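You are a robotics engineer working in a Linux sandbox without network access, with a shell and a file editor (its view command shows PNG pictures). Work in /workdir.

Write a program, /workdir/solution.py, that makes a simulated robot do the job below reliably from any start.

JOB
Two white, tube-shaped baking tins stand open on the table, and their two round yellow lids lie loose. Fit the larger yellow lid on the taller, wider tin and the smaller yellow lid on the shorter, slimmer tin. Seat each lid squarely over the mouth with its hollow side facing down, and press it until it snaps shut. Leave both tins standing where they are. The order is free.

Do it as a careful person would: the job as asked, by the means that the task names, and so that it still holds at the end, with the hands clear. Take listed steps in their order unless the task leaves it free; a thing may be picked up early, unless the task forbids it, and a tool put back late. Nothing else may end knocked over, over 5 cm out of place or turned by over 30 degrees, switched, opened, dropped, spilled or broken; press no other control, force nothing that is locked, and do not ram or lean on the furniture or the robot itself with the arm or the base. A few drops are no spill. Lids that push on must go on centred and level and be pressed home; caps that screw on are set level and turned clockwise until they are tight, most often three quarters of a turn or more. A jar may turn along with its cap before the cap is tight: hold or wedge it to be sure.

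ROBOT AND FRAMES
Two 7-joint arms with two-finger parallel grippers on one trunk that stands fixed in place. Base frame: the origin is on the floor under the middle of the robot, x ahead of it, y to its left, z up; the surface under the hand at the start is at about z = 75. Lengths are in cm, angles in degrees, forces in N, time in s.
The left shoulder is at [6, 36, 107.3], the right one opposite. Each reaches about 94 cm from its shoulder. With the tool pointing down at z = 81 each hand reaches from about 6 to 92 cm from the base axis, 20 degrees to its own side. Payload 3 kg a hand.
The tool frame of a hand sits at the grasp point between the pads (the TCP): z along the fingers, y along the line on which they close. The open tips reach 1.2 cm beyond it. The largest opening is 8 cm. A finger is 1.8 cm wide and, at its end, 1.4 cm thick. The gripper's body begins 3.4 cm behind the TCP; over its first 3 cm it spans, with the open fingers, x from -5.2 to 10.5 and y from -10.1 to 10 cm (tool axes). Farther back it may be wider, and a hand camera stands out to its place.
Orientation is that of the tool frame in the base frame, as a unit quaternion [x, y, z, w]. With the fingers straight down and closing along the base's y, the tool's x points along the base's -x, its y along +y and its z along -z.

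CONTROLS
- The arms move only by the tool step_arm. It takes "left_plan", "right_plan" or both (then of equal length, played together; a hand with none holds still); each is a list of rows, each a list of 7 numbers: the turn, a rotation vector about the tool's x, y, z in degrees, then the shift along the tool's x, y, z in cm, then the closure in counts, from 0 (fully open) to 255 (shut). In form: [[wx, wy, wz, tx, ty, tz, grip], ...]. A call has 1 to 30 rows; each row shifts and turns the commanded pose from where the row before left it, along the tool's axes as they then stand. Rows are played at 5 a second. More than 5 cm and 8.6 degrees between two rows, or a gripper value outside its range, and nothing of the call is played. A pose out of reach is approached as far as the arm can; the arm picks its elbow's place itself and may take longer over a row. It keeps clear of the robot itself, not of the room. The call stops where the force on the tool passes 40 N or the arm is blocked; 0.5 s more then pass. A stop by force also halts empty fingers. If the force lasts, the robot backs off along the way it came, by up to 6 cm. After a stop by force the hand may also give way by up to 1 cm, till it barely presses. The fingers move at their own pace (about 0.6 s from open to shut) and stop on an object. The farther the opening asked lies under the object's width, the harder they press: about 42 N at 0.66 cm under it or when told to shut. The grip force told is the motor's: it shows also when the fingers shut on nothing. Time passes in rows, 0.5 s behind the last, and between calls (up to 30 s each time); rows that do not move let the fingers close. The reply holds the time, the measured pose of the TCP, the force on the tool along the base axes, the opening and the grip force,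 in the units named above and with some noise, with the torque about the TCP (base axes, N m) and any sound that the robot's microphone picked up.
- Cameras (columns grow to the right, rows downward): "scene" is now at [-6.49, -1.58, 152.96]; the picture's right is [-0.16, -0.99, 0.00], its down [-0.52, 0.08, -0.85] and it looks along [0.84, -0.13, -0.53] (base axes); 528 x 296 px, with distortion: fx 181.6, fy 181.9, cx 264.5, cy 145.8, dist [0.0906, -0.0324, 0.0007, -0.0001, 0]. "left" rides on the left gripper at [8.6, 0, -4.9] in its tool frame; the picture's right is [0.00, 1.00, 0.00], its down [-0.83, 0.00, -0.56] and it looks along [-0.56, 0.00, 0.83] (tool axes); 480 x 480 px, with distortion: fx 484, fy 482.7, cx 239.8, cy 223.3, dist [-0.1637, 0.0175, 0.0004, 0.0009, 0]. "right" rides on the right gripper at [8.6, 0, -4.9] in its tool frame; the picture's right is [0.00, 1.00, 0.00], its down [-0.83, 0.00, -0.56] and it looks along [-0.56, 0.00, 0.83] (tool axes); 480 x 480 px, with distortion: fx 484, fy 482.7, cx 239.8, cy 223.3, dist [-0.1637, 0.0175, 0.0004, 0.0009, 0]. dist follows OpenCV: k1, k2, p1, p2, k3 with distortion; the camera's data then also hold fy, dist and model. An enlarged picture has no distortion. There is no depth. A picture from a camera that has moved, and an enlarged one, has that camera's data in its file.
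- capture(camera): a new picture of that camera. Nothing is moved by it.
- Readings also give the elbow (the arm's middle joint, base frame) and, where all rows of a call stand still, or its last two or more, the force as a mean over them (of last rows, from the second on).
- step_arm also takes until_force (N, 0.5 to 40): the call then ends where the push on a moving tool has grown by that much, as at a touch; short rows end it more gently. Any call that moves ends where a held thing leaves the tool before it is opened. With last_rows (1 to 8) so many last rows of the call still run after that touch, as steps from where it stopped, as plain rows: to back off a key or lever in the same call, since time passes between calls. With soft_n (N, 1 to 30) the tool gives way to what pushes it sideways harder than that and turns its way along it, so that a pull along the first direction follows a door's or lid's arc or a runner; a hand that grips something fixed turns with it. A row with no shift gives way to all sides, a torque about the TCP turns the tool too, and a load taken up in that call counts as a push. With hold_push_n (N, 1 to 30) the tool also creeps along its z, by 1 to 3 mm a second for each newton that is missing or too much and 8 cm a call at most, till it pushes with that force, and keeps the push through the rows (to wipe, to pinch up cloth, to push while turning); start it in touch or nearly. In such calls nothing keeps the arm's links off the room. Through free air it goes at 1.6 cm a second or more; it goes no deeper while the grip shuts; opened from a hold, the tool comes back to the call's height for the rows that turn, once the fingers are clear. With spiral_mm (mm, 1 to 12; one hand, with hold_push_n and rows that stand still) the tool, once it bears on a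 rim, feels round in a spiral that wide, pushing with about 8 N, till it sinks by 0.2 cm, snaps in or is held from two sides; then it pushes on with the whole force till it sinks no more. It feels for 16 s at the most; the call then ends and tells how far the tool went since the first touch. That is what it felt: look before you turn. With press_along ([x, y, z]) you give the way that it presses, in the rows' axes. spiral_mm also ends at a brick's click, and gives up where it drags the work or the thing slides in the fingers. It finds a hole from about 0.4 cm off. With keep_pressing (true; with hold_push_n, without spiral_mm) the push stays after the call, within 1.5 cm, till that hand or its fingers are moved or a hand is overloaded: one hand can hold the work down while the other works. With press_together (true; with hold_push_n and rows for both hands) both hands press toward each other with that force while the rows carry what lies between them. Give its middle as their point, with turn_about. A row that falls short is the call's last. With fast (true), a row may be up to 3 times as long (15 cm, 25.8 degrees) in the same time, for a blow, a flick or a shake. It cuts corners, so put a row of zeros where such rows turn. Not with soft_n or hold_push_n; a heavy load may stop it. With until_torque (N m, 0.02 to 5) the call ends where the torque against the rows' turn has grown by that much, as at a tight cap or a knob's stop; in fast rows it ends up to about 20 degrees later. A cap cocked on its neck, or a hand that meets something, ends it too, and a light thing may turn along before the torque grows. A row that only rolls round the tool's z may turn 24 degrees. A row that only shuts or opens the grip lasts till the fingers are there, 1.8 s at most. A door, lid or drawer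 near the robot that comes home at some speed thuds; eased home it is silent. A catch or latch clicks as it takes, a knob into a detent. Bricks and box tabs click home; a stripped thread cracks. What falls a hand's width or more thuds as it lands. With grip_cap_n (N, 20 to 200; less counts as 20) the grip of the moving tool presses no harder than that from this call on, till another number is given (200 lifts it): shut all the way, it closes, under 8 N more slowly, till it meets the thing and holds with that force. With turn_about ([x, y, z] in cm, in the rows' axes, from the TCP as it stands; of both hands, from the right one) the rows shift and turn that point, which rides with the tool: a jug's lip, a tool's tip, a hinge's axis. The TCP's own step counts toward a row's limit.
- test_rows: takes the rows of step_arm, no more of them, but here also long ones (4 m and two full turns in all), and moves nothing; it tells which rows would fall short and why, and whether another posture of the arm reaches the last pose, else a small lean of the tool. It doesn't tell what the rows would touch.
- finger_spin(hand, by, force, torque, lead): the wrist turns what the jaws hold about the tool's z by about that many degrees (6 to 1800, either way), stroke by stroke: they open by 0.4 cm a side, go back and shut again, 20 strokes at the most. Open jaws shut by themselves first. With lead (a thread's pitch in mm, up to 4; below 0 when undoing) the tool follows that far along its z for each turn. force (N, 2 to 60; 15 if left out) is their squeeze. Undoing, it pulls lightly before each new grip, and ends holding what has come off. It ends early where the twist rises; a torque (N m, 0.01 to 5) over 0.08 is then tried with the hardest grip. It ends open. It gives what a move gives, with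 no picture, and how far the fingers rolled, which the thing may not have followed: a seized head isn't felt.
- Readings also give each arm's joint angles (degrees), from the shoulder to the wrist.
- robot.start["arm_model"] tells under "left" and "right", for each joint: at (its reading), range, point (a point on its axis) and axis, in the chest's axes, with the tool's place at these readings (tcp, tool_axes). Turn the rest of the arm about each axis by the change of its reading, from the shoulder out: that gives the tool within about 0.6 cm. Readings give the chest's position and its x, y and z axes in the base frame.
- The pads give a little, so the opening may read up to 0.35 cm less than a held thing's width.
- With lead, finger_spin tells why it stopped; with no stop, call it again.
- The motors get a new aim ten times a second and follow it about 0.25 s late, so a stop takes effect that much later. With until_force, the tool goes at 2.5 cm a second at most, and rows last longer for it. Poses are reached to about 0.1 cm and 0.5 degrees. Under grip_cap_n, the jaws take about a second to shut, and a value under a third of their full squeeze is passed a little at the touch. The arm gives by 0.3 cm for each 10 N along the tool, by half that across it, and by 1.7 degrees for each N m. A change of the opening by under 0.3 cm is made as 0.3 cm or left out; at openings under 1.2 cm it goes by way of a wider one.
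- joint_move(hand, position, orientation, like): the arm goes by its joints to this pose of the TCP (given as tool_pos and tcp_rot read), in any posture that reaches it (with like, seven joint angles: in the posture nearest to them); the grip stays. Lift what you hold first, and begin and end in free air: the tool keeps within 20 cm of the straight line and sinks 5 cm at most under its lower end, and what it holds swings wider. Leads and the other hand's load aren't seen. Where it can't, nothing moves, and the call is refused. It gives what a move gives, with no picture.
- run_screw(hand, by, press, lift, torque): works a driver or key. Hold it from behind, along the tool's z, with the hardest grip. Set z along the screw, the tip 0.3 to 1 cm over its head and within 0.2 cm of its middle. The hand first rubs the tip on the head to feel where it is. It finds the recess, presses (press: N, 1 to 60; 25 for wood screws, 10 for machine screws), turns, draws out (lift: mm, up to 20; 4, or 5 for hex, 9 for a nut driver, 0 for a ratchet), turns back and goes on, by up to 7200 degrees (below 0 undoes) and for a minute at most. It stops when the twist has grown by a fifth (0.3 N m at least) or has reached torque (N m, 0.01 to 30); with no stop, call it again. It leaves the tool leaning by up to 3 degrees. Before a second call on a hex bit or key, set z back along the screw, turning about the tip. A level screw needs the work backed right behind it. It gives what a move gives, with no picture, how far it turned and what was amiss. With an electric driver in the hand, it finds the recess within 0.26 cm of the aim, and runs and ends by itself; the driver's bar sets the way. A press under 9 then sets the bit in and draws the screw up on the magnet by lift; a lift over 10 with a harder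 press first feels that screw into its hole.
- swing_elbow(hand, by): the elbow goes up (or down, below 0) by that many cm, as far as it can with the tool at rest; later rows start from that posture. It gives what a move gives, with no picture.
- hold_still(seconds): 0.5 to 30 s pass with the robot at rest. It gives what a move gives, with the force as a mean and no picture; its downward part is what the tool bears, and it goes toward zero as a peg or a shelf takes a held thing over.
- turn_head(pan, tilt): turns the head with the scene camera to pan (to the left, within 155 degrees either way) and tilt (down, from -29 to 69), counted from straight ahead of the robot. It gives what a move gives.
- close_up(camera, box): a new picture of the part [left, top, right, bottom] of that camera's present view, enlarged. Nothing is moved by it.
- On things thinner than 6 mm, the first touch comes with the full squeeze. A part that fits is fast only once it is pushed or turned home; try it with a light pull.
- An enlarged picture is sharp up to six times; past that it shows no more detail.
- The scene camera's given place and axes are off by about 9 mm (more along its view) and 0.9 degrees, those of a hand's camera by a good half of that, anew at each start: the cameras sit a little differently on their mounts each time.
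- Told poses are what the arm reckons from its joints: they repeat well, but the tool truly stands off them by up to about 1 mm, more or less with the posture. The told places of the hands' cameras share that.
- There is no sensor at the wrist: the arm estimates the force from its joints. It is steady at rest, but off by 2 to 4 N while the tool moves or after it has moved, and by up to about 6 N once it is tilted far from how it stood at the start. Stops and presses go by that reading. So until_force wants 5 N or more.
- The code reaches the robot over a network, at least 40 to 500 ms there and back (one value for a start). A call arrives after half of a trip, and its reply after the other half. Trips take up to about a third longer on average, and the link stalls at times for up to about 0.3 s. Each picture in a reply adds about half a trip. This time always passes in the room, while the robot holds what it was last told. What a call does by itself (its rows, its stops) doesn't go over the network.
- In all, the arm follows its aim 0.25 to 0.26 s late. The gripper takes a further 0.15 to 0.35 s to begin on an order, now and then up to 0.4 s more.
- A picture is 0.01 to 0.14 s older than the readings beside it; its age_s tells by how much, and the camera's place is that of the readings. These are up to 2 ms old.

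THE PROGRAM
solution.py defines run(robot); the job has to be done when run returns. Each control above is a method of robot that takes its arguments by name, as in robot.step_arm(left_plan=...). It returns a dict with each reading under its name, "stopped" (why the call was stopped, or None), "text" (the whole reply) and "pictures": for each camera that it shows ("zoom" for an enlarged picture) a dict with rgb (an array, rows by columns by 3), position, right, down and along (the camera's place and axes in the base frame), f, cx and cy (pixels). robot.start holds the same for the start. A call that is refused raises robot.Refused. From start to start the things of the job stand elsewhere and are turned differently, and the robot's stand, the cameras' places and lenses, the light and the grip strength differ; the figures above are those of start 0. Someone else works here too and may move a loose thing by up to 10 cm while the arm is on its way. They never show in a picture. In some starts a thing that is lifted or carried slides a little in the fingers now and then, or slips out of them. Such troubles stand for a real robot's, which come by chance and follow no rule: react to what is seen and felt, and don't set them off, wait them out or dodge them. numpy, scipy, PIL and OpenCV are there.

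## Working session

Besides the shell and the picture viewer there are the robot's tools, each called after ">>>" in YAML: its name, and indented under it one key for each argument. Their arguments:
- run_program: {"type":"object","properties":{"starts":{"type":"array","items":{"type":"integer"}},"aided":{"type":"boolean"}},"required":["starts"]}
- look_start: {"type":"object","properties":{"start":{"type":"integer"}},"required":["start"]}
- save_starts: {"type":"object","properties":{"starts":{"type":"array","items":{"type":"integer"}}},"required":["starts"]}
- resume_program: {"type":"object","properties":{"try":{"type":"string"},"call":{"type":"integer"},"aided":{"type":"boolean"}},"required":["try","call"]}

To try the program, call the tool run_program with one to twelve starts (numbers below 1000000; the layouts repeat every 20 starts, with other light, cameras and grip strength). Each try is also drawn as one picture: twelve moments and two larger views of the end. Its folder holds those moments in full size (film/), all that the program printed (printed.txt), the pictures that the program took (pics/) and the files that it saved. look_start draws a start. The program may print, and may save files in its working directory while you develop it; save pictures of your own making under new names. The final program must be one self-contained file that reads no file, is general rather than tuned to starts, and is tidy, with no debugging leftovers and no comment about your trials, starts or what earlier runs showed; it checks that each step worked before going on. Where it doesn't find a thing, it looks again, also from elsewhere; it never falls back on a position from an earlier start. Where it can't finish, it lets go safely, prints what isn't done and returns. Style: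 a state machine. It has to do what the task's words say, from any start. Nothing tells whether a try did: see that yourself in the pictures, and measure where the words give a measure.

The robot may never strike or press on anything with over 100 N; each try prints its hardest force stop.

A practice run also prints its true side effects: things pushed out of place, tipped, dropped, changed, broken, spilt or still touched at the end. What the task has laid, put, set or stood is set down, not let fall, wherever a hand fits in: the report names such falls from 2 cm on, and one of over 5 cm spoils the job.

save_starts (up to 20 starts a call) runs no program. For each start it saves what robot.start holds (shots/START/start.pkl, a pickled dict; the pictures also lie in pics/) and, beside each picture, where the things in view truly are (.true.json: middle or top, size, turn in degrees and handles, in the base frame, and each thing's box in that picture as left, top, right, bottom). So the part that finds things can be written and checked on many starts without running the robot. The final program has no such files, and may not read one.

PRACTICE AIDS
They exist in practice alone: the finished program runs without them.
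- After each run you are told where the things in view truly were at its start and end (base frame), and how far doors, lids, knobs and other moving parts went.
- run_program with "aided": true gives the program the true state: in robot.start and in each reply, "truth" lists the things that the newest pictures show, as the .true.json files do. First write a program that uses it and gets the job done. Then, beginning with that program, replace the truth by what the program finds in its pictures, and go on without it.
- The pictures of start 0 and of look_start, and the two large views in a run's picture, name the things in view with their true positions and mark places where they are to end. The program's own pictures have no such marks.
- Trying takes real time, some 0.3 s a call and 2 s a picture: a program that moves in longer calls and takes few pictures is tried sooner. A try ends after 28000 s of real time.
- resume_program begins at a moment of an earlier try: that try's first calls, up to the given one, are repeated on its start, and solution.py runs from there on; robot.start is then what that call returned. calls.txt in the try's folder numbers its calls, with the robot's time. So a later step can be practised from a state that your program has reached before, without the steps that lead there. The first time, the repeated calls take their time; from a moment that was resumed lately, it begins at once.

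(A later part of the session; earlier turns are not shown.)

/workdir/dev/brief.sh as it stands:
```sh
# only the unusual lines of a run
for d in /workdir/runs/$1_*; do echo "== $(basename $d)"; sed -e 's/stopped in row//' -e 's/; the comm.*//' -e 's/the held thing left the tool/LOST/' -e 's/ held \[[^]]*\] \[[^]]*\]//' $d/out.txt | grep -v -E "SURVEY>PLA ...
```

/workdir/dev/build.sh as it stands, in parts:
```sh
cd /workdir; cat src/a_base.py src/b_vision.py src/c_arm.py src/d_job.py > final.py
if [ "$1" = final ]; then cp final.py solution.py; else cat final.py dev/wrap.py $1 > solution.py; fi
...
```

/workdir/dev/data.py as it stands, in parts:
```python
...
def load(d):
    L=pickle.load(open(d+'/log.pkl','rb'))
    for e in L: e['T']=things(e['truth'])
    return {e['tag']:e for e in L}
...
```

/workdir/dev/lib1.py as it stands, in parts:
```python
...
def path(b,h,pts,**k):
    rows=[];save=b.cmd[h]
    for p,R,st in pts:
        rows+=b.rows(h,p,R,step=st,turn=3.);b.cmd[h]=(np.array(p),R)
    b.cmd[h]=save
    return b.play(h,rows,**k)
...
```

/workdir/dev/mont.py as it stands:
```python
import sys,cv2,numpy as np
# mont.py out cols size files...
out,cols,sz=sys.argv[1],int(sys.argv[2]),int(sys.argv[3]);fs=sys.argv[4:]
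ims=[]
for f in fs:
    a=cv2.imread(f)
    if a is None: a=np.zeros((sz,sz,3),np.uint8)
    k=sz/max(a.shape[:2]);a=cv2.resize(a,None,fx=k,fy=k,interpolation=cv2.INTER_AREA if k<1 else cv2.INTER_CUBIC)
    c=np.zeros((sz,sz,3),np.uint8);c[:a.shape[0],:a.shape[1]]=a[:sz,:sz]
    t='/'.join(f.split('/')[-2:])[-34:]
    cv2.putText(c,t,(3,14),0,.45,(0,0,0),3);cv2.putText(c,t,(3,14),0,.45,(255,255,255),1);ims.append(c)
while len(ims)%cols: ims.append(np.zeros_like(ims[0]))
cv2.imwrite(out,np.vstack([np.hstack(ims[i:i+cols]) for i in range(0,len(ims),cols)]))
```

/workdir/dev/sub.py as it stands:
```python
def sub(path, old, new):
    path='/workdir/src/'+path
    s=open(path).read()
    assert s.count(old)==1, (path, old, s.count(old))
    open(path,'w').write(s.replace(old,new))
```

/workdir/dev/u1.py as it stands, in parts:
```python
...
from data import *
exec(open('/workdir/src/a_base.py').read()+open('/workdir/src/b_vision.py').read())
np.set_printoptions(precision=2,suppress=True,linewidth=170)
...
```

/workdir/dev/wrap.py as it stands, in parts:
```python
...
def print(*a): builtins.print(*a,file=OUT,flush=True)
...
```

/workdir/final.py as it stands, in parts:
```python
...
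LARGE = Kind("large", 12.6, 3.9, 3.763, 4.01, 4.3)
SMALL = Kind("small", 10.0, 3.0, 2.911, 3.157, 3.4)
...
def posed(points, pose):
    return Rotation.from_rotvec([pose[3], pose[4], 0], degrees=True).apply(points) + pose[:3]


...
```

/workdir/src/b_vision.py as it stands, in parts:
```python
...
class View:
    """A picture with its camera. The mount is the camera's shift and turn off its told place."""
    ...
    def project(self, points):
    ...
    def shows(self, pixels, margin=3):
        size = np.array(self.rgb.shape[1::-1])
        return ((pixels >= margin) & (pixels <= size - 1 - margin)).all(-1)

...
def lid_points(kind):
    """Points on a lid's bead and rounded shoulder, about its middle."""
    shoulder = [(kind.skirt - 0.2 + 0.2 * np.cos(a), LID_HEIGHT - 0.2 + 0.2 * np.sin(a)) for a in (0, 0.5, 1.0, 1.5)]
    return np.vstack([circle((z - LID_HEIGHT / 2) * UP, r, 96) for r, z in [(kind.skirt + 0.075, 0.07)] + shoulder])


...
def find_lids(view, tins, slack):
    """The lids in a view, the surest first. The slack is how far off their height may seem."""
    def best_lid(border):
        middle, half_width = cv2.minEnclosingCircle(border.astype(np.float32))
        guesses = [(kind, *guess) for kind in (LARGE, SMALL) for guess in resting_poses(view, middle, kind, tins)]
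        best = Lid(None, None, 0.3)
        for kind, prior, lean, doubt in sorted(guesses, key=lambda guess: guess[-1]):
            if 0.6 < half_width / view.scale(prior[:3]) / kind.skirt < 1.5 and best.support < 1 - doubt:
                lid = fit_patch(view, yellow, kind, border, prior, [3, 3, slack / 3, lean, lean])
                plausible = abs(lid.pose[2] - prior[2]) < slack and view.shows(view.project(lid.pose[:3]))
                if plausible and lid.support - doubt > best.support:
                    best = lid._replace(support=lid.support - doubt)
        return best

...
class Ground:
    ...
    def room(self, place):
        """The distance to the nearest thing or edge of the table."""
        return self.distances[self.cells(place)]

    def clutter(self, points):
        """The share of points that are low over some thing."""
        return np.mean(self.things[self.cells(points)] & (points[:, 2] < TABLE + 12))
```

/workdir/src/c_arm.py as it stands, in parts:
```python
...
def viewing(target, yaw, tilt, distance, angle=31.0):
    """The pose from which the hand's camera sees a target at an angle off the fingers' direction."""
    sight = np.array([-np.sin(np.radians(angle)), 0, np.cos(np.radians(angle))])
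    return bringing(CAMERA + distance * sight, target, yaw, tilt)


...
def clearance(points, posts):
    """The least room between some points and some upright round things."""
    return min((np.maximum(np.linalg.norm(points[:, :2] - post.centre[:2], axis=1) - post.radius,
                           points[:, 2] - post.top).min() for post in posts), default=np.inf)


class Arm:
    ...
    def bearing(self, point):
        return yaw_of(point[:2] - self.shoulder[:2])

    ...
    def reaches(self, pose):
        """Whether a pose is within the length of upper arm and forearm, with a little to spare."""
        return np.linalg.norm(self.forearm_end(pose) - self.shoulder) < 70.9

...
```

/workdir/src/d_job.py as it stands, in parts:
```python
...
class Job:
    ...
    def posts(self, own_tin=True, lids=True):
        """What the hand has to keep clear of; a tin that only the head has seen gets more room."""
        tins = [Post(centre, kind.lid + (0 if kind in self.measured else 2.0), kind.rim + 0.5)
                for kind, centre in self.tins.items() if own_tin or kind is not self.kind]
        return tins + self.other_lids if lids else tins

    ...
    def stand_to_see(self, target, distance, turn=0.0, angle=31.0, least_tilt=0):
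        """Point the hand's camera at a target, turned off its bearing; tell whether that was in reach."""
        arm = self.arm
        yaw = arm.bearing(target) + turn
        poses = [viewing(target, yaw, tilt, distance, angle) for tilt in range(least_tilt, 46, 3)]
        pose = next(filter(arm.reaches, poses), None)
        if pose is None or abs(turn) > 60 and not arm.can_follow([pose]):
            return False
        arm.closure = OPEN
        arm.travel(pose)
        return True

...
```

>>> run_program:
  starts: [512,513,514,515,516,517,518,519,531,533,534,537]

```text
start 512: the program ran to its end; ended at 173 s after 104 calls; force stops 0; side effects: none; picture: runs/076_start512/film.png
truly, at the start (base frame, cm): cocoa tin middle [75.7, 9.0, 81.3], turned 169.0 degrees; empty baking powder tin middle [55.4, -25.2, 80.0], turned 113.0 degrees; lid middle [65.0, 26.0, 75.9], turned -90.0 degrees; lid middle [87.0, 37.0, 85.3], turned -80.0 degrees; lid middle [63.0, -2.0, 75.9], turned -90.0 degrees; choc spread jar middle [87.0, 37.0, 80.5], turned -80.0 degrees; teaspoon middle [85.0, 25.0, 75.7], turned -15.0 degrees
truly, at the end (base frame, cm): cocoa tin middle [75.8, 9.0, 81.3], turned 168.0 degrees; empty baking powder tin middle [55.5, -25.2, 80.0], turned 114.0 degrees; lid middle [55.5, -25.2, 84.5], turned -108.0 degrees

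start 513: the program ran to its end; ended at 165 s after 106 calls; force stops 0; side effects: none; picture: runs/076_start513/film.png
truly, at the start (base frame, cm): cocoa tin middle [69.2, 31.1, 81.3], turned -6.0 degrees; empty baking powder tin middle [67.2, -40.8, 80.0], turned -98.0 degrees; lid middle [65.0, 21.0, 75.9], turned -90.0 degrees; lid middle [87.0, 32.0, 85.3], turned -80.0 degrees; lid middle [63.0, -7.0, 75.9], turned -90.0 degrees; choc spread jar middle [87.0, 32.0, 80.5], turned -80.0 degrees; teaspoon middle [85.0, 20.0, 75.7], turned -15.0 degrees
truly, at the end (base frame, cm): cocoa tin middle [69.3, 31.1, 81.3], turned -6.0 degrees; empty baking powder tin middle [67.2, -40.8, 80.0], turned -99.0 degrees; lid middle [67.2, -40.8, 84.5], turned -121.0 degrees; lid middle [69.3, 31.1, 87.0], turned -137.0 degrees
truly, parts that move: kitchen scale tare button slides from 0 (shut) to 2 (open) mm: -0 at the start, -0 to -0 on the way, -0 at the end; dial turns from 0 (shut) to 355 (open) degrees: 0 at the start, 0 to 0 on the way, 0 at the end

start 514: the program ran to its end; ended at 190 s after 130 calls; force stops 0; side effects: none; picture: runs/076_start514/film.png
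truly, at the start (base frame, cm): cocoa tin middle [76.1, 9.0, 81.3], turned -34.0 degrees; empty baking powder tin middle [77.0, -1.2, 80.0], turned 177.0 degrees; lid middle [65.0, 21.0, 75.9], turned -90.0 degrees; lid middle [63.0, -7.0, 75.9], turned -90.0 degrees; lid middle [87.0, 32.0, 85.3], turned -80.0 degrees; choc spread jar middle [87.0, 32.0, 80.5], turned -80.0 degrees
truly, at the end (base frame, cm): cocoa tin middle [76.1, 9.1, 81.3], turned -35.0 degrees; empty baking powder tin middle [77.0, -1.2, 80.0], turned 177.0 degrees

start 515: the program ran to its end; ended at 301 s after 194 calls; force stops 0; side effects: none; picture: runs/076_start515/film.png
truly, at the start (base frame, cm): cocoa tin middle [56.2, 4.9, 81.3], turned 57.0 degrees; empty baking powder tin middle [52.9, -22.6, 80.0], turned 83.0 degrees; lid middle [60.0, 21.0, 75.9], turned -90.0 degrees; lid middle [58.0, -7.0, 75.9], turned -90.0 degrees; lid middle [82.0, 32.0, 85.3], turned -80.0 degrees
truly, at the end (base frame, cm): cocoa tin middle [56.3, 4.8, 81.3], turned 57.0 degrees; empty baking powder tin middle [52.9, -22.6, 80.0], turned 83.0 degrees; lid middle [52.9, -22.6, 84.5], turned -143.0 degrees
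truly, parts that move: kitchen scale tare button slides from 0 (shut) to 2 (open) mm: -0 at the start, -0 to -0 on the way, -0 at the end

start 516: the program ran to its end; ended at 337 s after 201 calls; force stops 0; side effects: none; picture: runs/076_start516/film.png
truly, at the start (base frame, cm): cocoa tin middle [78.8, 8.8, 81.3], turned -32.0 degrees; empty baking powder tin middle [73.7, -30.7, 80.0], turned 39.0 degrees; lid middle [70.0, 21.0, 75.9], turned -90.0 degrees; lid middle [68.0, -7.0, 75.9], turned -90.0 degrees; lid middle [92.0, 32.0, 85.3], turned -80.0 degrees; teaspoon middle [90.0, 20.0, 75.7], turned -15.0 degrees; choc spread jar middle [92.0, 32.0, 80.5], turned -80.0 degrees
truly, at the end (base frame, cm): cocoa tin middle [78.9, 8.8, 81.3], turned -31.0 degrees; empty baking powder tin middle [73.7, -30.7, 80.0], turned 39.0 degrees; lid middle [73.7, -30.7, 84.5], turned 73.0 degrees
truly, parts that move: kitchen scale tare button slides from 0 (shut) to 2 (open) mm: -0 at the start, -0 to -0 on the way, -0 at the end

start 517: the program ran to its end; ended at 155 s after 104 calls; force stops 0; side effects: none; picture: runs/076_start517/film.png
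truly, at the start (base frame, cm): cocoa tin middle [55.8, 7.6, 81.3], turned -99.0 degrees; empty baking powder tin middle [71.3, -20.2, 80.0], turned 146.0 degrees; lid middle [65.0, 26.0, 75.9], turned -90.0 degrees; lid middle [63.0, -2.0, 75.9], turned -90.0 degrees; lid middle [87.0, 37.0, 85.3], turned -80.0 degrees
truly, at the end (base frame, cm): cocoa tin middle [55.9, 7.5, 81.3], turned -97.0 degrees; empty baking powder tin middle [71.3, -20.2, 80.0], turned 146.0 degrees

start 518: the program ran to its end; ended at 137 s after 104 calls; force stops 0; side effects: none; picture: runs/076_start518/film.png
truly, at the start (base frame, cm): cocoa tin middle [55.4, 9.9, 81.3], turned 131.0 degrees; empty baking powder tin middle [68.9, -24.0, 80.0], turned -101.0 degrees; lid middle [60.0, 26.0, 75.9], turned -90.0 degrees; lid middle [58.0, -2.0, 75.9], turned -90.0 degrees; lid middle [82.0, 37.0, 85.3], turned -80.0 degrees; teaspoon middle [80.0, 25.0, 75.7], turned -15.0 degrees; choc spread jar middle [82.0, 37.0, 80.5], turned -80.0 degrees
truly, at the end (base frame, cm): cocoa tin middle [55.5, 9.8, 81.3], turned 133.0 degrees; empty baking powder tin middle [68.9, -24.0, 80.0], turned -101.0 degrees; lid middle [68.9, -24.0, 84.5], turned -153.0 degrees; lid middle [82.0, 37.0, 85.3], turned -80.0 degrees

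start 519: the program ran to its end; ended at 154 s after 106 calls; force stops 0; side effects: none; picture: runs/076_start519/film.png
truly, at the start (base frame, cm): cocoa tin middle [84.4, -5.8, 81.3], turned -156.0 degrees; empty baking powder tin middle [67.1, -31.8, 80.0], turned -167.0 degrees; lid middle [60.0, 16.0, 75.9], turned -90.0 degrees; lid middle [58.0, -12.0, 75.9], turned -90.0 degrees; lid middle [82.0, 27.0, 85.3], turned -80.0 degrees
truly, at the end (base frame, cm): cocoa tin middle [84.4, -5.8, 81.3], turned -157.0 degrees; empty baking powder tin middle [67.1, -31.8, 80.0], turned -167.0 degrees; lid middle [67.1, -31.8, 84.5], turned -111.0 degrees
truly, parts that move: kitchen scale tare button slides from 0 (shut) to 2 (open) mm: -0 at the start, -0 to -0 on the way, -0 at the end

start 531: the program ran to its end; ended at 155 s after 106 calls; force stops 0; side effects: none; picture: runs/076_start531/film.png
truly, at the start (base frame, cm): cocoa tin middle [61.4, 12.6, 81.3], turned -161.0 degrees; empty baking powder tin middle [59.5, -15.7, 80.0], turned -162.0 degrees; lid middle [63.0, -2.0, 75.9], turned -90.0 degrees; lid middle [65.0, 26.0, 75.9], turned -90.0 degrees; lid middle [87.0, 37.0, 85.3], turned -80.0 degrees
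truly, at the end (base frame, cm): cocoa tin middle [61.4, 12.6, 81.3], turned -161.0 degrees; empty baking powder tin middle [59.5, -15.7, 80.0], turned -162.0 degrees

start 533: the program ran to its end; ended at 170 s after 128 calls; force stops 0; side effects: none; picture: runs/076_start533/film.png
truly, at the start (base frame, cm): cocoa tin middle [69.2, 31.1, 81.3], turned -6.0 degrees; empty baking powder tin middle [67.2, -40.8, 80.0], turned -98.0 degrees; lid middle [65.0, 21.0, 75.9], turned -90.0 degrees; lid middle [87.0, 32.0, 85.3], turned -80.0 degrees; lid middle [63.0, -7.0, 75.9], turned -90.0 degrees; choc spread jar middle [87.0, 32.0, 80.5], turned -80.0 degrees; teaspoon middle [85.0, 20.0, 75.7], turned -15.0 degrees
truly, at the end (base frame, cm): cocoa tin middle [69.3, 31.0, 81.3], turned -5.0 degrees; empty baking powder tin middle [67.2, -40.8, 80.0], turned -98.0 degrees; lid middle [67.2, -40.8, 84.5], turned -134.0 degrees; lid middle [69.3, 31.0, 87.0], turned -140.0 degrees
truly, parts that move: kitchen scale tare button slides from 0 (shut) to 2 (open) mm: -0 at the start, -0 to -0 on the way, -0 at the end; dial turns from 0 (shut) to 355 (open) degrees: 0 at the start, 0 to 0 on the way, 0 at the end

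start 534: the program ran to its end; ended at 189 s after 128 calls; force stops 0; side effects: none; picture: runs/076_start534/film.png
truly, at the start (base frame, cm): cocoa tin middle [76.1, 9.0, 81.3], turned -34.0 degrees; empty baking powder tin middle [77.0, -1.2, 80.0], turned 177.0 degrees; lid middle [63.0, -7.0, 75.9], turned -90.0 degrees; lid middle [65.0, 21.0, 75.9], turned -90.0 degrees
truly, at the end (base frame, cm): cocoa tin middle [76.2, 9.0, 81.3], turned -35.0 degrees; empty baking powder tin middle [77.0, -1.2, 80.0], turned 177.0 degrees

start 537: the program ran to its end; ended at 217 s after 126 calls; force stops 0; side effects: none; picture: runs/076_start537/film.png
truly, at the start (base frame, cm): cocoa tin middle [55.8, 7.6, 81.3], turned -99.0 degrees; empty baking powder tin middle [71.3, -20.2, 80.0], turned 146.0 degrees; lid middle [63.0, -2.0, 75.9], turned -90.0 degrees; lid middle [65.0, 26.0, 75.9], turned -90.0 degrees; lid middle [87.0, 37.0, 85.3], turned -80.0 degrees; choc spread jar middle [87.0, 37.0, 80.5], turned -80.0 degrees; teaspoon middle [85.0, 25.0, 75.7], turned -15.0 degrees
truly, at the end (base frame, cm): cocoa tin middle [55.8, 7.5, 81.3], turned -98.0 degrees; empty baking powder tin middle [71.3, -20.2, 80.0], turned 146.0 degrees
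```

```bash
cd /workdir && bash dev/brief.sh 076 130 "SURVEY>PLAN|MEASURE_LID>GRASP|INSPECT>PRESS" ; grep -c "is pressed home" runs/076_*/out.txt | cut -d: -f2 | tr '\n' ' '
```

```text
== 076_start512
time 173.2
== 076_start513
time 165.0
== 076_start514
46/19 Tl INSPECT>NUDGE lid [76.14  8.97 88.05] 8
54/21 Tl INSPECT>NUDGE lid [76.07  9.07 88.07] 8
62/23 Tl INSPECT>FLATTEN lid [76.04  9.1  88.13] 8
65/23 Tl FLATTEN>INSPECT
time 190.1
== 076_start515
CARRY:  7 (left hand): LOST
CARRY:  5 (left hand): LOST
CARRY:  6 (left hand): LOST
100/32 Tr SURVEY>SEARCH tin [56.15  4.91]
104/33 Tl SEARCH>PLAN tin [56.15  4.91] lid [65.83 13.19 76.27] 0
time 301.1
== 076_start516
CARRY:  5 (left hand): LOST
102/39 tr MEASURE_LID>PLAN lid [92.42 22.49 76.01] 16
104/40 tr MEASURE_LID>SURVEY
CARRY:  9 (right hand): LOST
134/48 tr GRASP>PINCH lid [75.56 -8.55 76.23] 6
141/48 tr PINCH>STAND_UP w0.4 g32.3 y22 t22
147/49 tr STAND_UP>MEASURE_LID lid [72.47 -8.57 78.4 ] 90 touch
157/50 tr MEASURE_LID>TOPPLE lid [72.12 -9.36 78.08] 91
159/50 tr TOPPLE>SURVEY
time 336.4
== 076_start517
time 155.2
== 076_start518
time 136.8
== 076_start519
time 153.8
== 076_start531
time 154.7
== 076_start533
CARRY:  8 (right hand): LOST
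time 170.4
== 076_start534
CARRY:  6 (right hand): LOST
time 189.2
== 076_start537
CARRY:  5 (right hand): LOST
time 216.9
2 2 2 2 2 2 2 2 2 2 2 2 
```

```bash
cd /workdir && sed -n '/ tr SURVEY/,$p' runs/076_start516/out.txt | head -24 | cut -c1-150; cd runs/076_start516; python3 ../../dev/mont.py /tmp/m.png 3 480 $(ls *.png | grep -E "^(2[89]|3[0-9]|4[0-3])(SURVEY|MEASURE_LID)" | tail -8)
```

```text
87/31 tr SURVEY>PLAN tin [ 73.   -30.75] lid [68.23 -7.68 75.08] 0
91/38 tr MEASURE_TIN>PLAN tin [ 73.73 -30.74]
102/39 tr MEASURE_LID>PLAN lid [92.42 22.49 76.01] 16
104/40 tr MEASURE_LID>SURVEY
106/42 tr SURVEY>PLAN tin [ 73.73 -30.74] lid [68.97 -7.67 75.07] 0
110/43 tr MEASURE_LID>GRASP lid [67.96 -7.08 76.05] 0
112/44 tr GRASP>CARRY lid [68.03 -7.02 75.97] 0 held [-0.03  0.09  0.54] [ 0.2 -0.3] w6.76 g31.8 y25 t0 touch
124/44 tr CARRY>None tin [ 73.73 -30.74] held [-0.03  0.09  0.54] [ 0.2 -0.3] w6.08 g0.0 y21 t1 thud (right hand): the held thing left the tool; the c
CARRY: stopped in row 9 (right hand): the held thing left the tool; the commanded pose is now the measured one
125/44 tr RECOVER>SURVEY
128/46 tr SURVEY>PLAN tin [ 73.73 -30.74] lid [77.33 -9.15 74.38] 0
132/47 tr MEASURE_LID>GRASP lid [75.62 -8.44 76.04] 6
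134/48 tr GRASP>PINCH lid [75.56 -8.55 76.23] 6
141/48 tr PINCH>STAND_UP held [ 0.14 -3.3   1.12] [21.3 -0.2] w0.4 g32.3 y22 t22
147/49 tr STAND_UP>MEASURE_LID lid [72.47 -8.57 78.4 ] 90 touch
157/50 tr MEASURE_LID>TOPPLE lid [72.12 -9.36 78.08] 91
159/50 tr TOPPLE>SURVEY
163/52 tr SURVEY>PLAN tin [ 73.73 -30.74] lid [70.53 -8.5  75.  ] 0
167/53 tr MEASURE_LID>GRASP lid [69.47 -7.91 76.04] 0
169/54 tr GRASP>CARRY lid [69.51 -7.87 75.99] 0 held [-0.03  0.05  0.63] [ 0.2 -0.1] w6.74 g31.4 y24 t0 touch
181/55 tr CARRY>SEAT tin [ 73.73 -30.72] held [-0.09 -0.01  0.71] [ 1.2 -0.4] w6.74 g31.2 y4 t7
184/55 tr SEAT>RELEASE
186/56 tr RELEASE>INSPECT
189/58 tr INSPECT>PRESS lid [ 73.75 -30.72  84.6 ] 0
```

View /tmp/m.png

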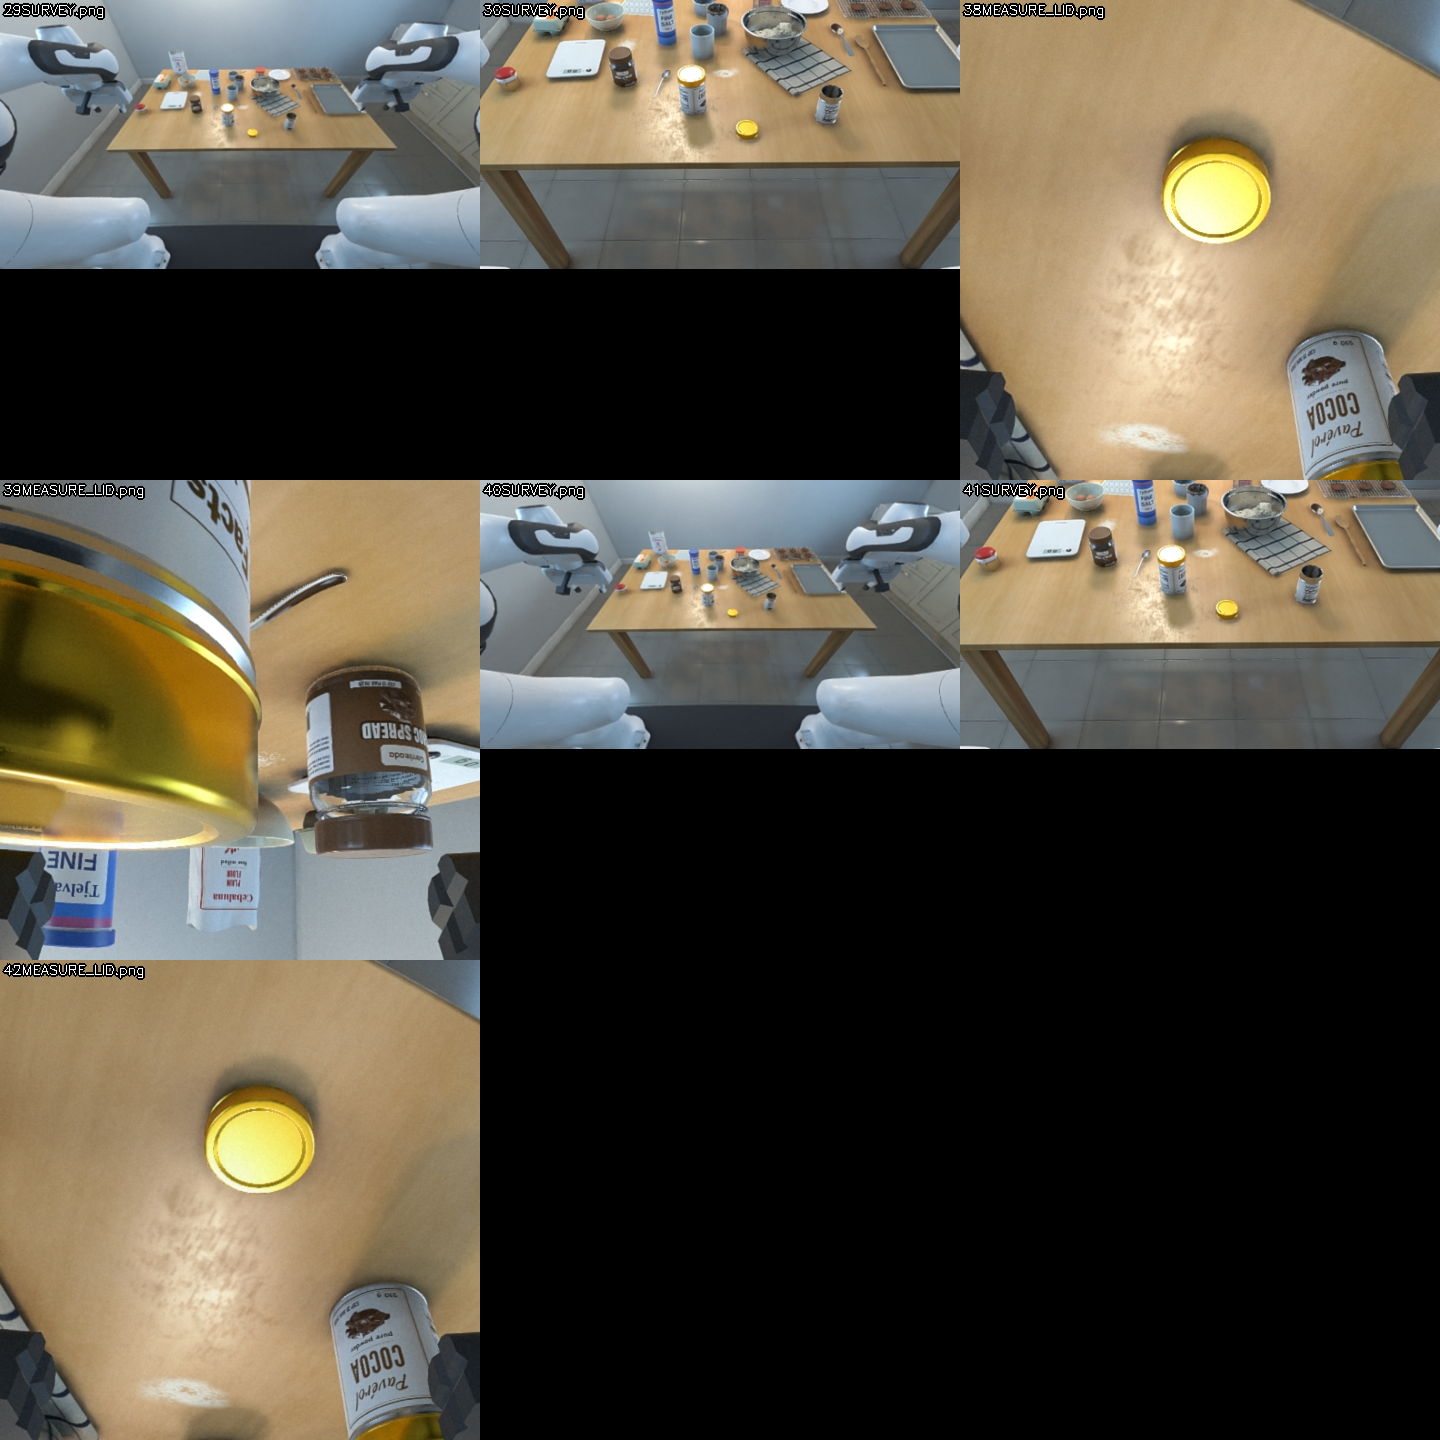

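```bash
cd /workdir && cat > /tmp/c.py <<'EOF'
exec(open('/workdir/dev/u1.py').read())
L=load('/workdir/runs/076_start516')
for t in ('38MEASURE_LID','42MEASURE_LID'):
    v=View(L[t]['pic'])
    for l in find_lids(v,{LARGE:np.array([78.9,8.8,87.6]),SMALL:np.array([73.7,-30.7,85])},1.2): print(t,l.kind.name,l.pose,round(l.support,2),v.shows(v.project(posed(lid_points(l.kind),l.pose))).mean())
EOF
python3 /tmp/c.py; python3 dev/v9.py '04[0-9]' > /tmp/v9_old.txt; cut -c1-150 /tmp/v9_old.txt | head -30
python3 - <<'EOF'
import sys;sys.path.insert(0,'dev')
from sub import sub
sub('b_vision.py','''                plausible = abs(lid.pose[2] - prior[2]) < slack and view.shows(view.project(lid.pose[:3]))
                if plausible and lid.support - doubt > best.support:
                    best = lid._replace(support=lid.support - doubt)
''','''                in_view = view.shows(view.project(posed(lid_points(kind), lid.pose))).mean()
                support = lid.support - doubt - 0.5 * (1 - in_view)
                if abs(lid.pose[2] - prior[2]) < slack and in_view > 0.5 and support > best.support:
                    best = lid._replace(support=support)
''')
sub('d_job.py','''        """Point the hand's camera at a target, turned off its bearing; tell whether that was in reach."""
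        arm = self.arm
        yaw = arm.bearing(target) + turn
        poses = [viewing(target, yaw, tilt, distance, angle) for tilt in range(least_tilt, 46, 3)]
        pose = next(filter(arm.reaches, poses), None)
''','''        """Point the hand's camera at a target, turned off its bearing; tell whether there was reach and room."""
        arm = self.arm

        def has_room(pose):
            hull = arm.hull([pose], 8.0)
            return clearance(hull, self.posts()) > 1 and self.ground.clutter(hull) == 0

        yaw = arm.bearing(target) + turn
        poses = [viewing(target, yaw, tilt, distance, angle) for tilt in range(least_tilt, 46, 3)]
        pose = next((pose for pose in poses if arm.reaches(pose) and has_room(pose)), None)
''')
EOF
python3 /tmp/c.py; python3 dev/v9.py '04[0-9]' > /tmp/v9_new.txt; diff /tmp/v9_old.txt /tmp/v9_new.txt | cut -c1-150 | head -40
cat > /tmp/c2.py <<'EOF'
exec(open('/workdir/dev/u1.py').read());exec(open('/workdir/src/c_arm.py').read())
class R: start={'chest position':[0,0,107.3],'left_tool_pos':[50,20,100],'left_tcp_rot':[0,1,0,0]}
a=Arm(R,'left')
for name,z,d,ang in (('tri small',85,17,38),('tri',85,21,31),('insp',85,24,31),('rec',85,30,31),('lid',75.9,29,31),('search',75,44,25)):
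    print(name,[round(float(a.hull([viewing(np.array([80,10,z]),-19,t,d,ang)],8)[:,2].min()),1) for t in range(0,46,6)])
EOF
python3 /tmp/c2.py
```

```text
38MEASURE_LID small [91.95 22.77 76.02 -6.98 14.9 ] 0.77 0.23125
38MEASURE_LID small [67.43 -7.08 76.19  0.11 -0.09] 0.73 1.0
42MEASURE_LID large [ 93.07  22.23  76.05 -10.64   7.85] 0.76 0.4354166666666667
42MEASURE_LID small [67.42 -7.08 76.22  0.12 -0.09] 0.72 1.0
358 views
040_start108 20MEASURE_LID miss l [63.0, -12.1, 75.9] 0
040_start108 21MEASURE_LID miss L [59.9, -9.7, 77.0] 15
040_start108 21MEASURE_LID miss l [63.0, -12.1, 75.9] 0
040_start108 22MEASURE_LID miss l [63.0, -12.1, 75.9] 0
040_start108 25SEARCH FALSE L [ 63.01 -11.58  75.83  -9.72  12.55] 0.40 true [59.9, -9.7, 77.0] 15 True
040_start108 25SEARCH miss l [63.0, -12.1, 75.9] 0
040_start108 26SEARCH miss l [63.0, -12.1, 75.9] 0
040_start108 27SEARCH miss l [63.0, -12.1, 75.9] 0
040_start108 32SEARCH miss l [63.0, -12.1, 75.9] 0
040_start108 37SEARCH FALSE L [ 58.46 -15.62  84.85 -24.25  15.28] 0.36 true [59.9, -9.7, 77.0] 15 True
040_start108 37SEARCH miss l [63.0, -12.1, 75.9] 0
040_start108 38SEARCH miss l [63.0, -12.1, 75.9] 0
040_start108 39SEARCH miss l [63.0, -12.1, 75.9] 0
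040_start108 44SEARCH miss l [63.0, -12.1, 75.9] 0
041_start108 14MEASURE_LID FALSE l [68.15 14.45 76.33 10.09 21.12] 0.56 true [63.0, -12.0, 75.9] 0 True
041_start108 30MEASURE_LID FALSE l [68.69 13.4  76.33 12.2  20.36] 0.63 true [63.0, -12.0, 75.9] 0 True
042_start108 20MEASURE_LID miss l [63.0, -12.0, 75.9] 0
042_start108 23MEASURE_LID miss l [63.0, -12.0, 75.9] 0
042_start108 26SEARCH miss l [63.0, -12.0, 75.9] 0
042_start108 27SEARCH miss l [63.0, -12.0, 75.9] 0
042_start108 28SEARCH miss l [63.0, -12.0, 75.9] 0
042_start108 32SEARCH miss l [63.0, -12.0, 75.9] 0
042_start108 34SEARCH miss l [63.0, -12.0, 75.9] 0
042_start108 44SEARCH miss l [63.0, -12.0, 75.9] 0
042_start91 18MEASURE_LID miss l [63.0, -2.0, 75.9] 0
043_start108 20MEASURE_LID miss l [63.0, -12.0, 75.9] 0
043_start108 40MEASURE_LID FALSE L [ 69.99   2.66  79.68  95.68 -31.71] 0.51 true [64.0, -2.2, 87.0] 0 True
043_start91 13MEASURE_LID miss l [63.0, -2.0, 75.9] 0
044_start91 13MEASURE_LID miss L [65.6, 5.3, 75.9] 0
38MEASURE_LID small [67.43 -7.08 76.19  0.11 -0.09] 0.73 1.0
42MEASURE_LID small [67.42 -7.08 76.22  0.12 -0.09] 0.72 1.0
42MEASURE_LID small [92.06 22.42 75.96 -9.49 12.51] 0.46 0.5645833333333333
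6c6
< 040_start108 25SEARCH FALSE L [ 63.01 -11.58  75.83  -9.72  12.55] 0.40 true [59.9, -9.7, 77.0] 15 True
---
> 040_start108 25SEARCH FALSE L [ 63.01 -11.58  75.83  -9.72  12.55] 0.31 true [59.9, -9.7, 77.0] 15 True
11d10
< 040_start108 37SEARCH FALSE L [ 58.46 -15.62  84.85 -24.25  15.28] 0.36 true [59.9, -9.7, 77.0] 15 True
16,17c15,16
< 041_start108 14MEASURE_LID FALSE l [68.15 14.45 76.33 10.09 21.12] 0.56 true [63.0, -12.0, 75.9] 0 True
< 041_start108 30MEASURE_LID FALSE l [68.69 13.4  76.33 12.2  20.36] 0.63 true [63.0, -12.0, 75.9] 0 True
---
> 041_start108 14MEASURE_LID FALSE l [68.15 14.45 76.33 10.09 21.12] 0.38 true [63.0, -12.0, 75.9] 0 True
> 041_start108 30MEASURE_LID FALSE l [68.69 13.4  76.33 12.2  20.36] 0.43 true [63.0, -12.0, 75.9] 0 True
28c27
< 043_start108 40MEASURE_LID FALSE L [ 69.99   2.66  79.68  95.68 -31.71] 0.51 true [64.0, -2.2, 87.0] 0 True
---
> 043_start108 40MEASURE_LID FALSE L [ 69.99   2.66  79.68  95.68 -31.71] 0.33 true [64.0, -2.2, 87.0] 0 True
32d30
< 045_start110 39MEASURE_LID FALSE L [ 76.44  21.66  76.28 -15.02 -12.69] 0.41 true [67.9, 10.8, 87.0] 0 True
35d32
< 045_start115 30MEASURE_LID FALSE L [ 64.62  15.93  76.14 -13.85 -16.84] 0.54 true [56.3, 4.9, 87.0] 0 True
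tri small [92.3, 91.9, 91.5, 91.0, 90.5, 89.1, 87.3, 85.5]
tri [96.9, 96.5, 96.0, 95.3, 94.5, 92.9, 90.8, 88.7]
insp [99.5, 98.9, 98.1, 97.3, 96.2, 94.3, 92.0, 89.6]
rec [104.6, 103.7, 102.5, 101.2, 99.7, 97.2, 94.3, 91.3]
lid [94.7, 93.8, 92.7, 91.4, 90.0, 87.7, 84.8, 81.9]
search [108.8, 107.4, 105.7, 103.7, 101.3, 97.9, 93.9, 89.7]
```

```bash
cd /workdir && cat dev/build.sh && bash dev/build.sh final && wc -l solution.py && python3 -m pyflakes solution.py; awk 'length>120' solution.py | head; diff solution.py dev/final_070.py | head -150
```

```text
cd /workdir; cat src/a_base.py src/b_vision.py src/c_arm.py src/d_job.py > final.py
if [ "$1" = final ]; then cp final.py solution.py; else cat final.py dev/wrap.py $1 > solution.py; fi
python3 -m py_compile solution.py; python3 -m pyflakes final.py 2>/dev/null; wc -l final.py
1388 final.py
1388 solution.py
374,377c374,376
<                 in_view = view.shows(view.project(posed(lid_points(kind), lid.pose))).mean()
<                 support = lid.support - doubt - 0.5 * (1 - in_view)
<                 if abs(lid.pose[2] - prior[2]) < slack and in_view > 0.5 and support > best.support:
<                     best = lid._replace(support=support)
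---
>                 plausible = abs(lid.pose[2] - prior[2]) < slack and view.shows(view.project(lid.pose[:3]))
>                 if plausible and lid.support - doubt > best.support:
>                     best = lid._replace(support=lid.support - doubt)
476,477c475
< FOREARM = np.array([[back, aside, 0.4 * max(back - 5, 0) - 6]
<                     for back in range(-6, 17, 2) for aside in range(-10, 11, 2)])
---
> FOREARM = np.array([[back, aside, 0.3 * back - 6] for back in range(-4, 21, 2) for aside in range(-8, 9, 2)])
524,530d521
<     def forearm_end(self, pose):
<         """The joint that lies beside the wrist, on the side of the shoulder."""
<         z = pose.rotation[:, 2]
<         wrist = pose.place - WRIST * z
<         inward = self.shoulder - wrist - ((self.shoulder - wrist) @ z) * z
<         return wrist + 8.8 * inward / np.linalg.norm(inward)
< 
532,533c523,526
<         """Whether a pose is within the length of upper arm and forearm, with a little to spare."""
<         return np.linalg.norm(self.forearm_end(pose) - self.shoulder) < 70.9
---
>         """Whether the wrist is within the length of upper arm and forearm, with a little to spare."""
>         z = pose.rotation[:, 2]
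>         wrist = pose.place - WRIST * z - self.shoulder
>         return np.hypot(wrist @ z, np.linalg.norm(wrist - (wrist @ z) * z) - 8.8) < 70.9
548,549c541,542
<             joint = self.forearm_end(pose)
<             back = -heading(self.bearing(joint))
---
>             wrist = pose.place - WRIST * pose.rotation[:, 2]
>             back = -heading(self.bearing(wrist))
551c544
<                        FOREARM @ [back, np.cross(UP, back), UP] + joint]
---
>                        FOREARM @ [back, np.cross(UP, back), UP] + wrist]
593d585
<             self.bumps.append(poses[-1])
599,602c591
<         try:
<             if self.move(pose, step=step, until_force=8):
<                 raise Interrupted("the hand met something on its way down")
<         except Interrupted:
---
>         if self.move(pose, step=step, until_force=8):
604c593
<             raise
---
>             raise Interrupted("the hand met something on its way down")
607c596
<         """Whether the hand has been held up on its way to a pose like this one."""
---
>         """Whether the hand has met something on its way down to a pose like this one."""
652d640
< STANDING = 91.5         # a lid that is set on its edge at this lean neither falls nor rocks over onto its heavy top
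683,684c671,672
< VISITS = {State.SURVEY: 40, State.SEARCH: 2, State.MEASURE_TIN: 10, State.GRASP: 36, State.NUDGE: 12, State.PRESS: 12,
<           State.DRAG: 10, State.PINCH: 10, State.TOPPLE: 10, State.PUT_DOWN: 12, State.RELEASE: 24}
---
> VISITS = {State.SURVEY: 30, State.SEARCH: 2, State.MEASURE_TIN: 10, State.GRASP: 24, State.NUDGE: 12, State.PRESS: 12,
>           State.DRAG: 8, State.PINCH: 8, State.TOPPLE: 8, State.PUT_DOWN: 8, State.RELEASE: 20}
703d690
<         self.misses = 0                 # grasps in a row that haven't held
774c761
<         """Point the hand's camera at a target, turned off its bearing; tell whether there was reach and room."""
---
>         """Point the hand's camera at a target, turned off its bearing; tell whether that was in reach."""
776,780d762
< 
<         def has_room(pose):
<             hull = arm.hull([pose], 8.0)
<             return clearance(hull, self.posts()) > 1 and self.ground.clutter(hull) == 0
< 
783c765
<         pose = next((pose for pose in poses if arm.reaches(pose) and has_room(pose)), None)
---
>         pose = next(filter(arm.reaches, poses), None)
836c818
<         self.other_lids, self.ruled_out, self.misses = [], [], 0
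---
>         self.other_lids, self.ruled_out = [], []
961c943
<         if poses is None or lean_of(self.lid) > 2 * LEVEL or self.misses > 1:
---
>         if poses is None or lean_of(self.lid) > 2 * LEVEL:
977d958
<         self.misses += 1
984,987c965
<         if not self.holding():
<             return State.RECOVER
<         self.misses = 0
<         return State.CARRY
---
>         return State.CARRY if self.holding() else State.RECOVER
1248c1226
<         kind, lid, self.misses = self.kind, at_height(self.lid, TABLE), 0
---
>         kind, lid = self.kind, at_height(self.lid, TABLE)
1278,1279c1256,1257
<                 break
<         return State.SURVEY
---
>                 return State.SURVEY
>         return State.GIVE_UP
1304,1305c1282,1283
<         """Turn the pinched lid upright, as seen in the fingers, and stand it on its edge, hollow toward the hand."""
<         arm, kind = self.arm, self.kind
---
>         """Turn the pinched lid upright and stand it on its edge, its hollow toward the hand."""
>         arm, kind, (centre, _) = self.arm, self.kind, self.held
1307,1312c1285,1287
<         def poses_for(spot, yaw):
<             centre, axis = self.held
<             tilt = np.degrees(np.arctan2(axis[0], axis[2])) + STANDING - 180
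<             pose = bringing(centre, at_height(spot, TABLE + kind.lid), yaw, tilt)
<             turned = pose.at(TRAVEL)._replace(tilt=0)
<             return [turned, pose.at(TRAVEL), pose.shifted(3 * UP), pose, pose.shifted(3.5 * heading(yaw))]
---
>         def poses_for(spot, turn):
>             standing = bringing(centre, spot + kind.lid * UP, arm.bearing(spot) + turn, LOW_TILT - 89.5)
>             return [standing.shifted(4 * UP), standing, standing.shifted(3.5 * heading(standing.yaw))]
1314d1288
<         arm.move(arm.aim.at(TRAVEL), step=3.0)
1316,1317c1290,1291
<         poses = self.easiest([(4 * effort, poses_for(spot, arm.bearing(spot) + arm.sign * turn))
<                               for effort, spot in spots[:60] for turn in (-125, -100, 100)], 3.6)
---
>         poses = self.easiest([(4 * effort, poses_for(spot, arm.sign * turn))
>                               for effort, spot in spots[:40] for turn in (-125, -100, 100)], 3.6)
1320,1327c1294,1296
<         arm.move(*poses[:2], step=3.0)
<         arm.descend(poses[2])
<         lid = self.see_held_lid(arm.look())
<         if lid is None or not self.holding():
<             return State.RECOVER
<         self.note_hold(lid)
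<         above, standing, clear = poses_for(lid, arm.aim.yaw)[2:]
<         arm.move(above)
---
>         above, standing, clear = poses
>         arm.move(arm.aim.at(TRAVEL), above.at(TRAVEL), step=3.0)
>         arm.descend(above)
1328a1298,1299
>         if not self.holding():
>             return State.RECOVER
1333c1304
python3.13: No module named pyflakes
```

```bash
cd /workdir && cmp final.py solution.py && echo same && wc -l solution.py && awk 'length>120' solution.py | wc -l && grep -n "open(\|import \|print(" solution.py
```

```text
same
1388 solution.py
0
6:from collections import Counter, namedtuple
7:from dataclasses import dataclass
8:from enum import Enum, auto
9:from functools import partial
10:from itertools import islice, product
12:import cv2
13:import numpy as np
14:from scipy.ndimage import gaussian_filter1d
15:from scipy.spatial.transform import Rotation
716:                print(f"{state.name}: {trouble}")
720:            print(f"The {kind.name} lid", "is pressed home." if kind in self.closed else "is NOT fitted.")
1373:        print(f"Giving up on the {self.kind.name} lid.")
```

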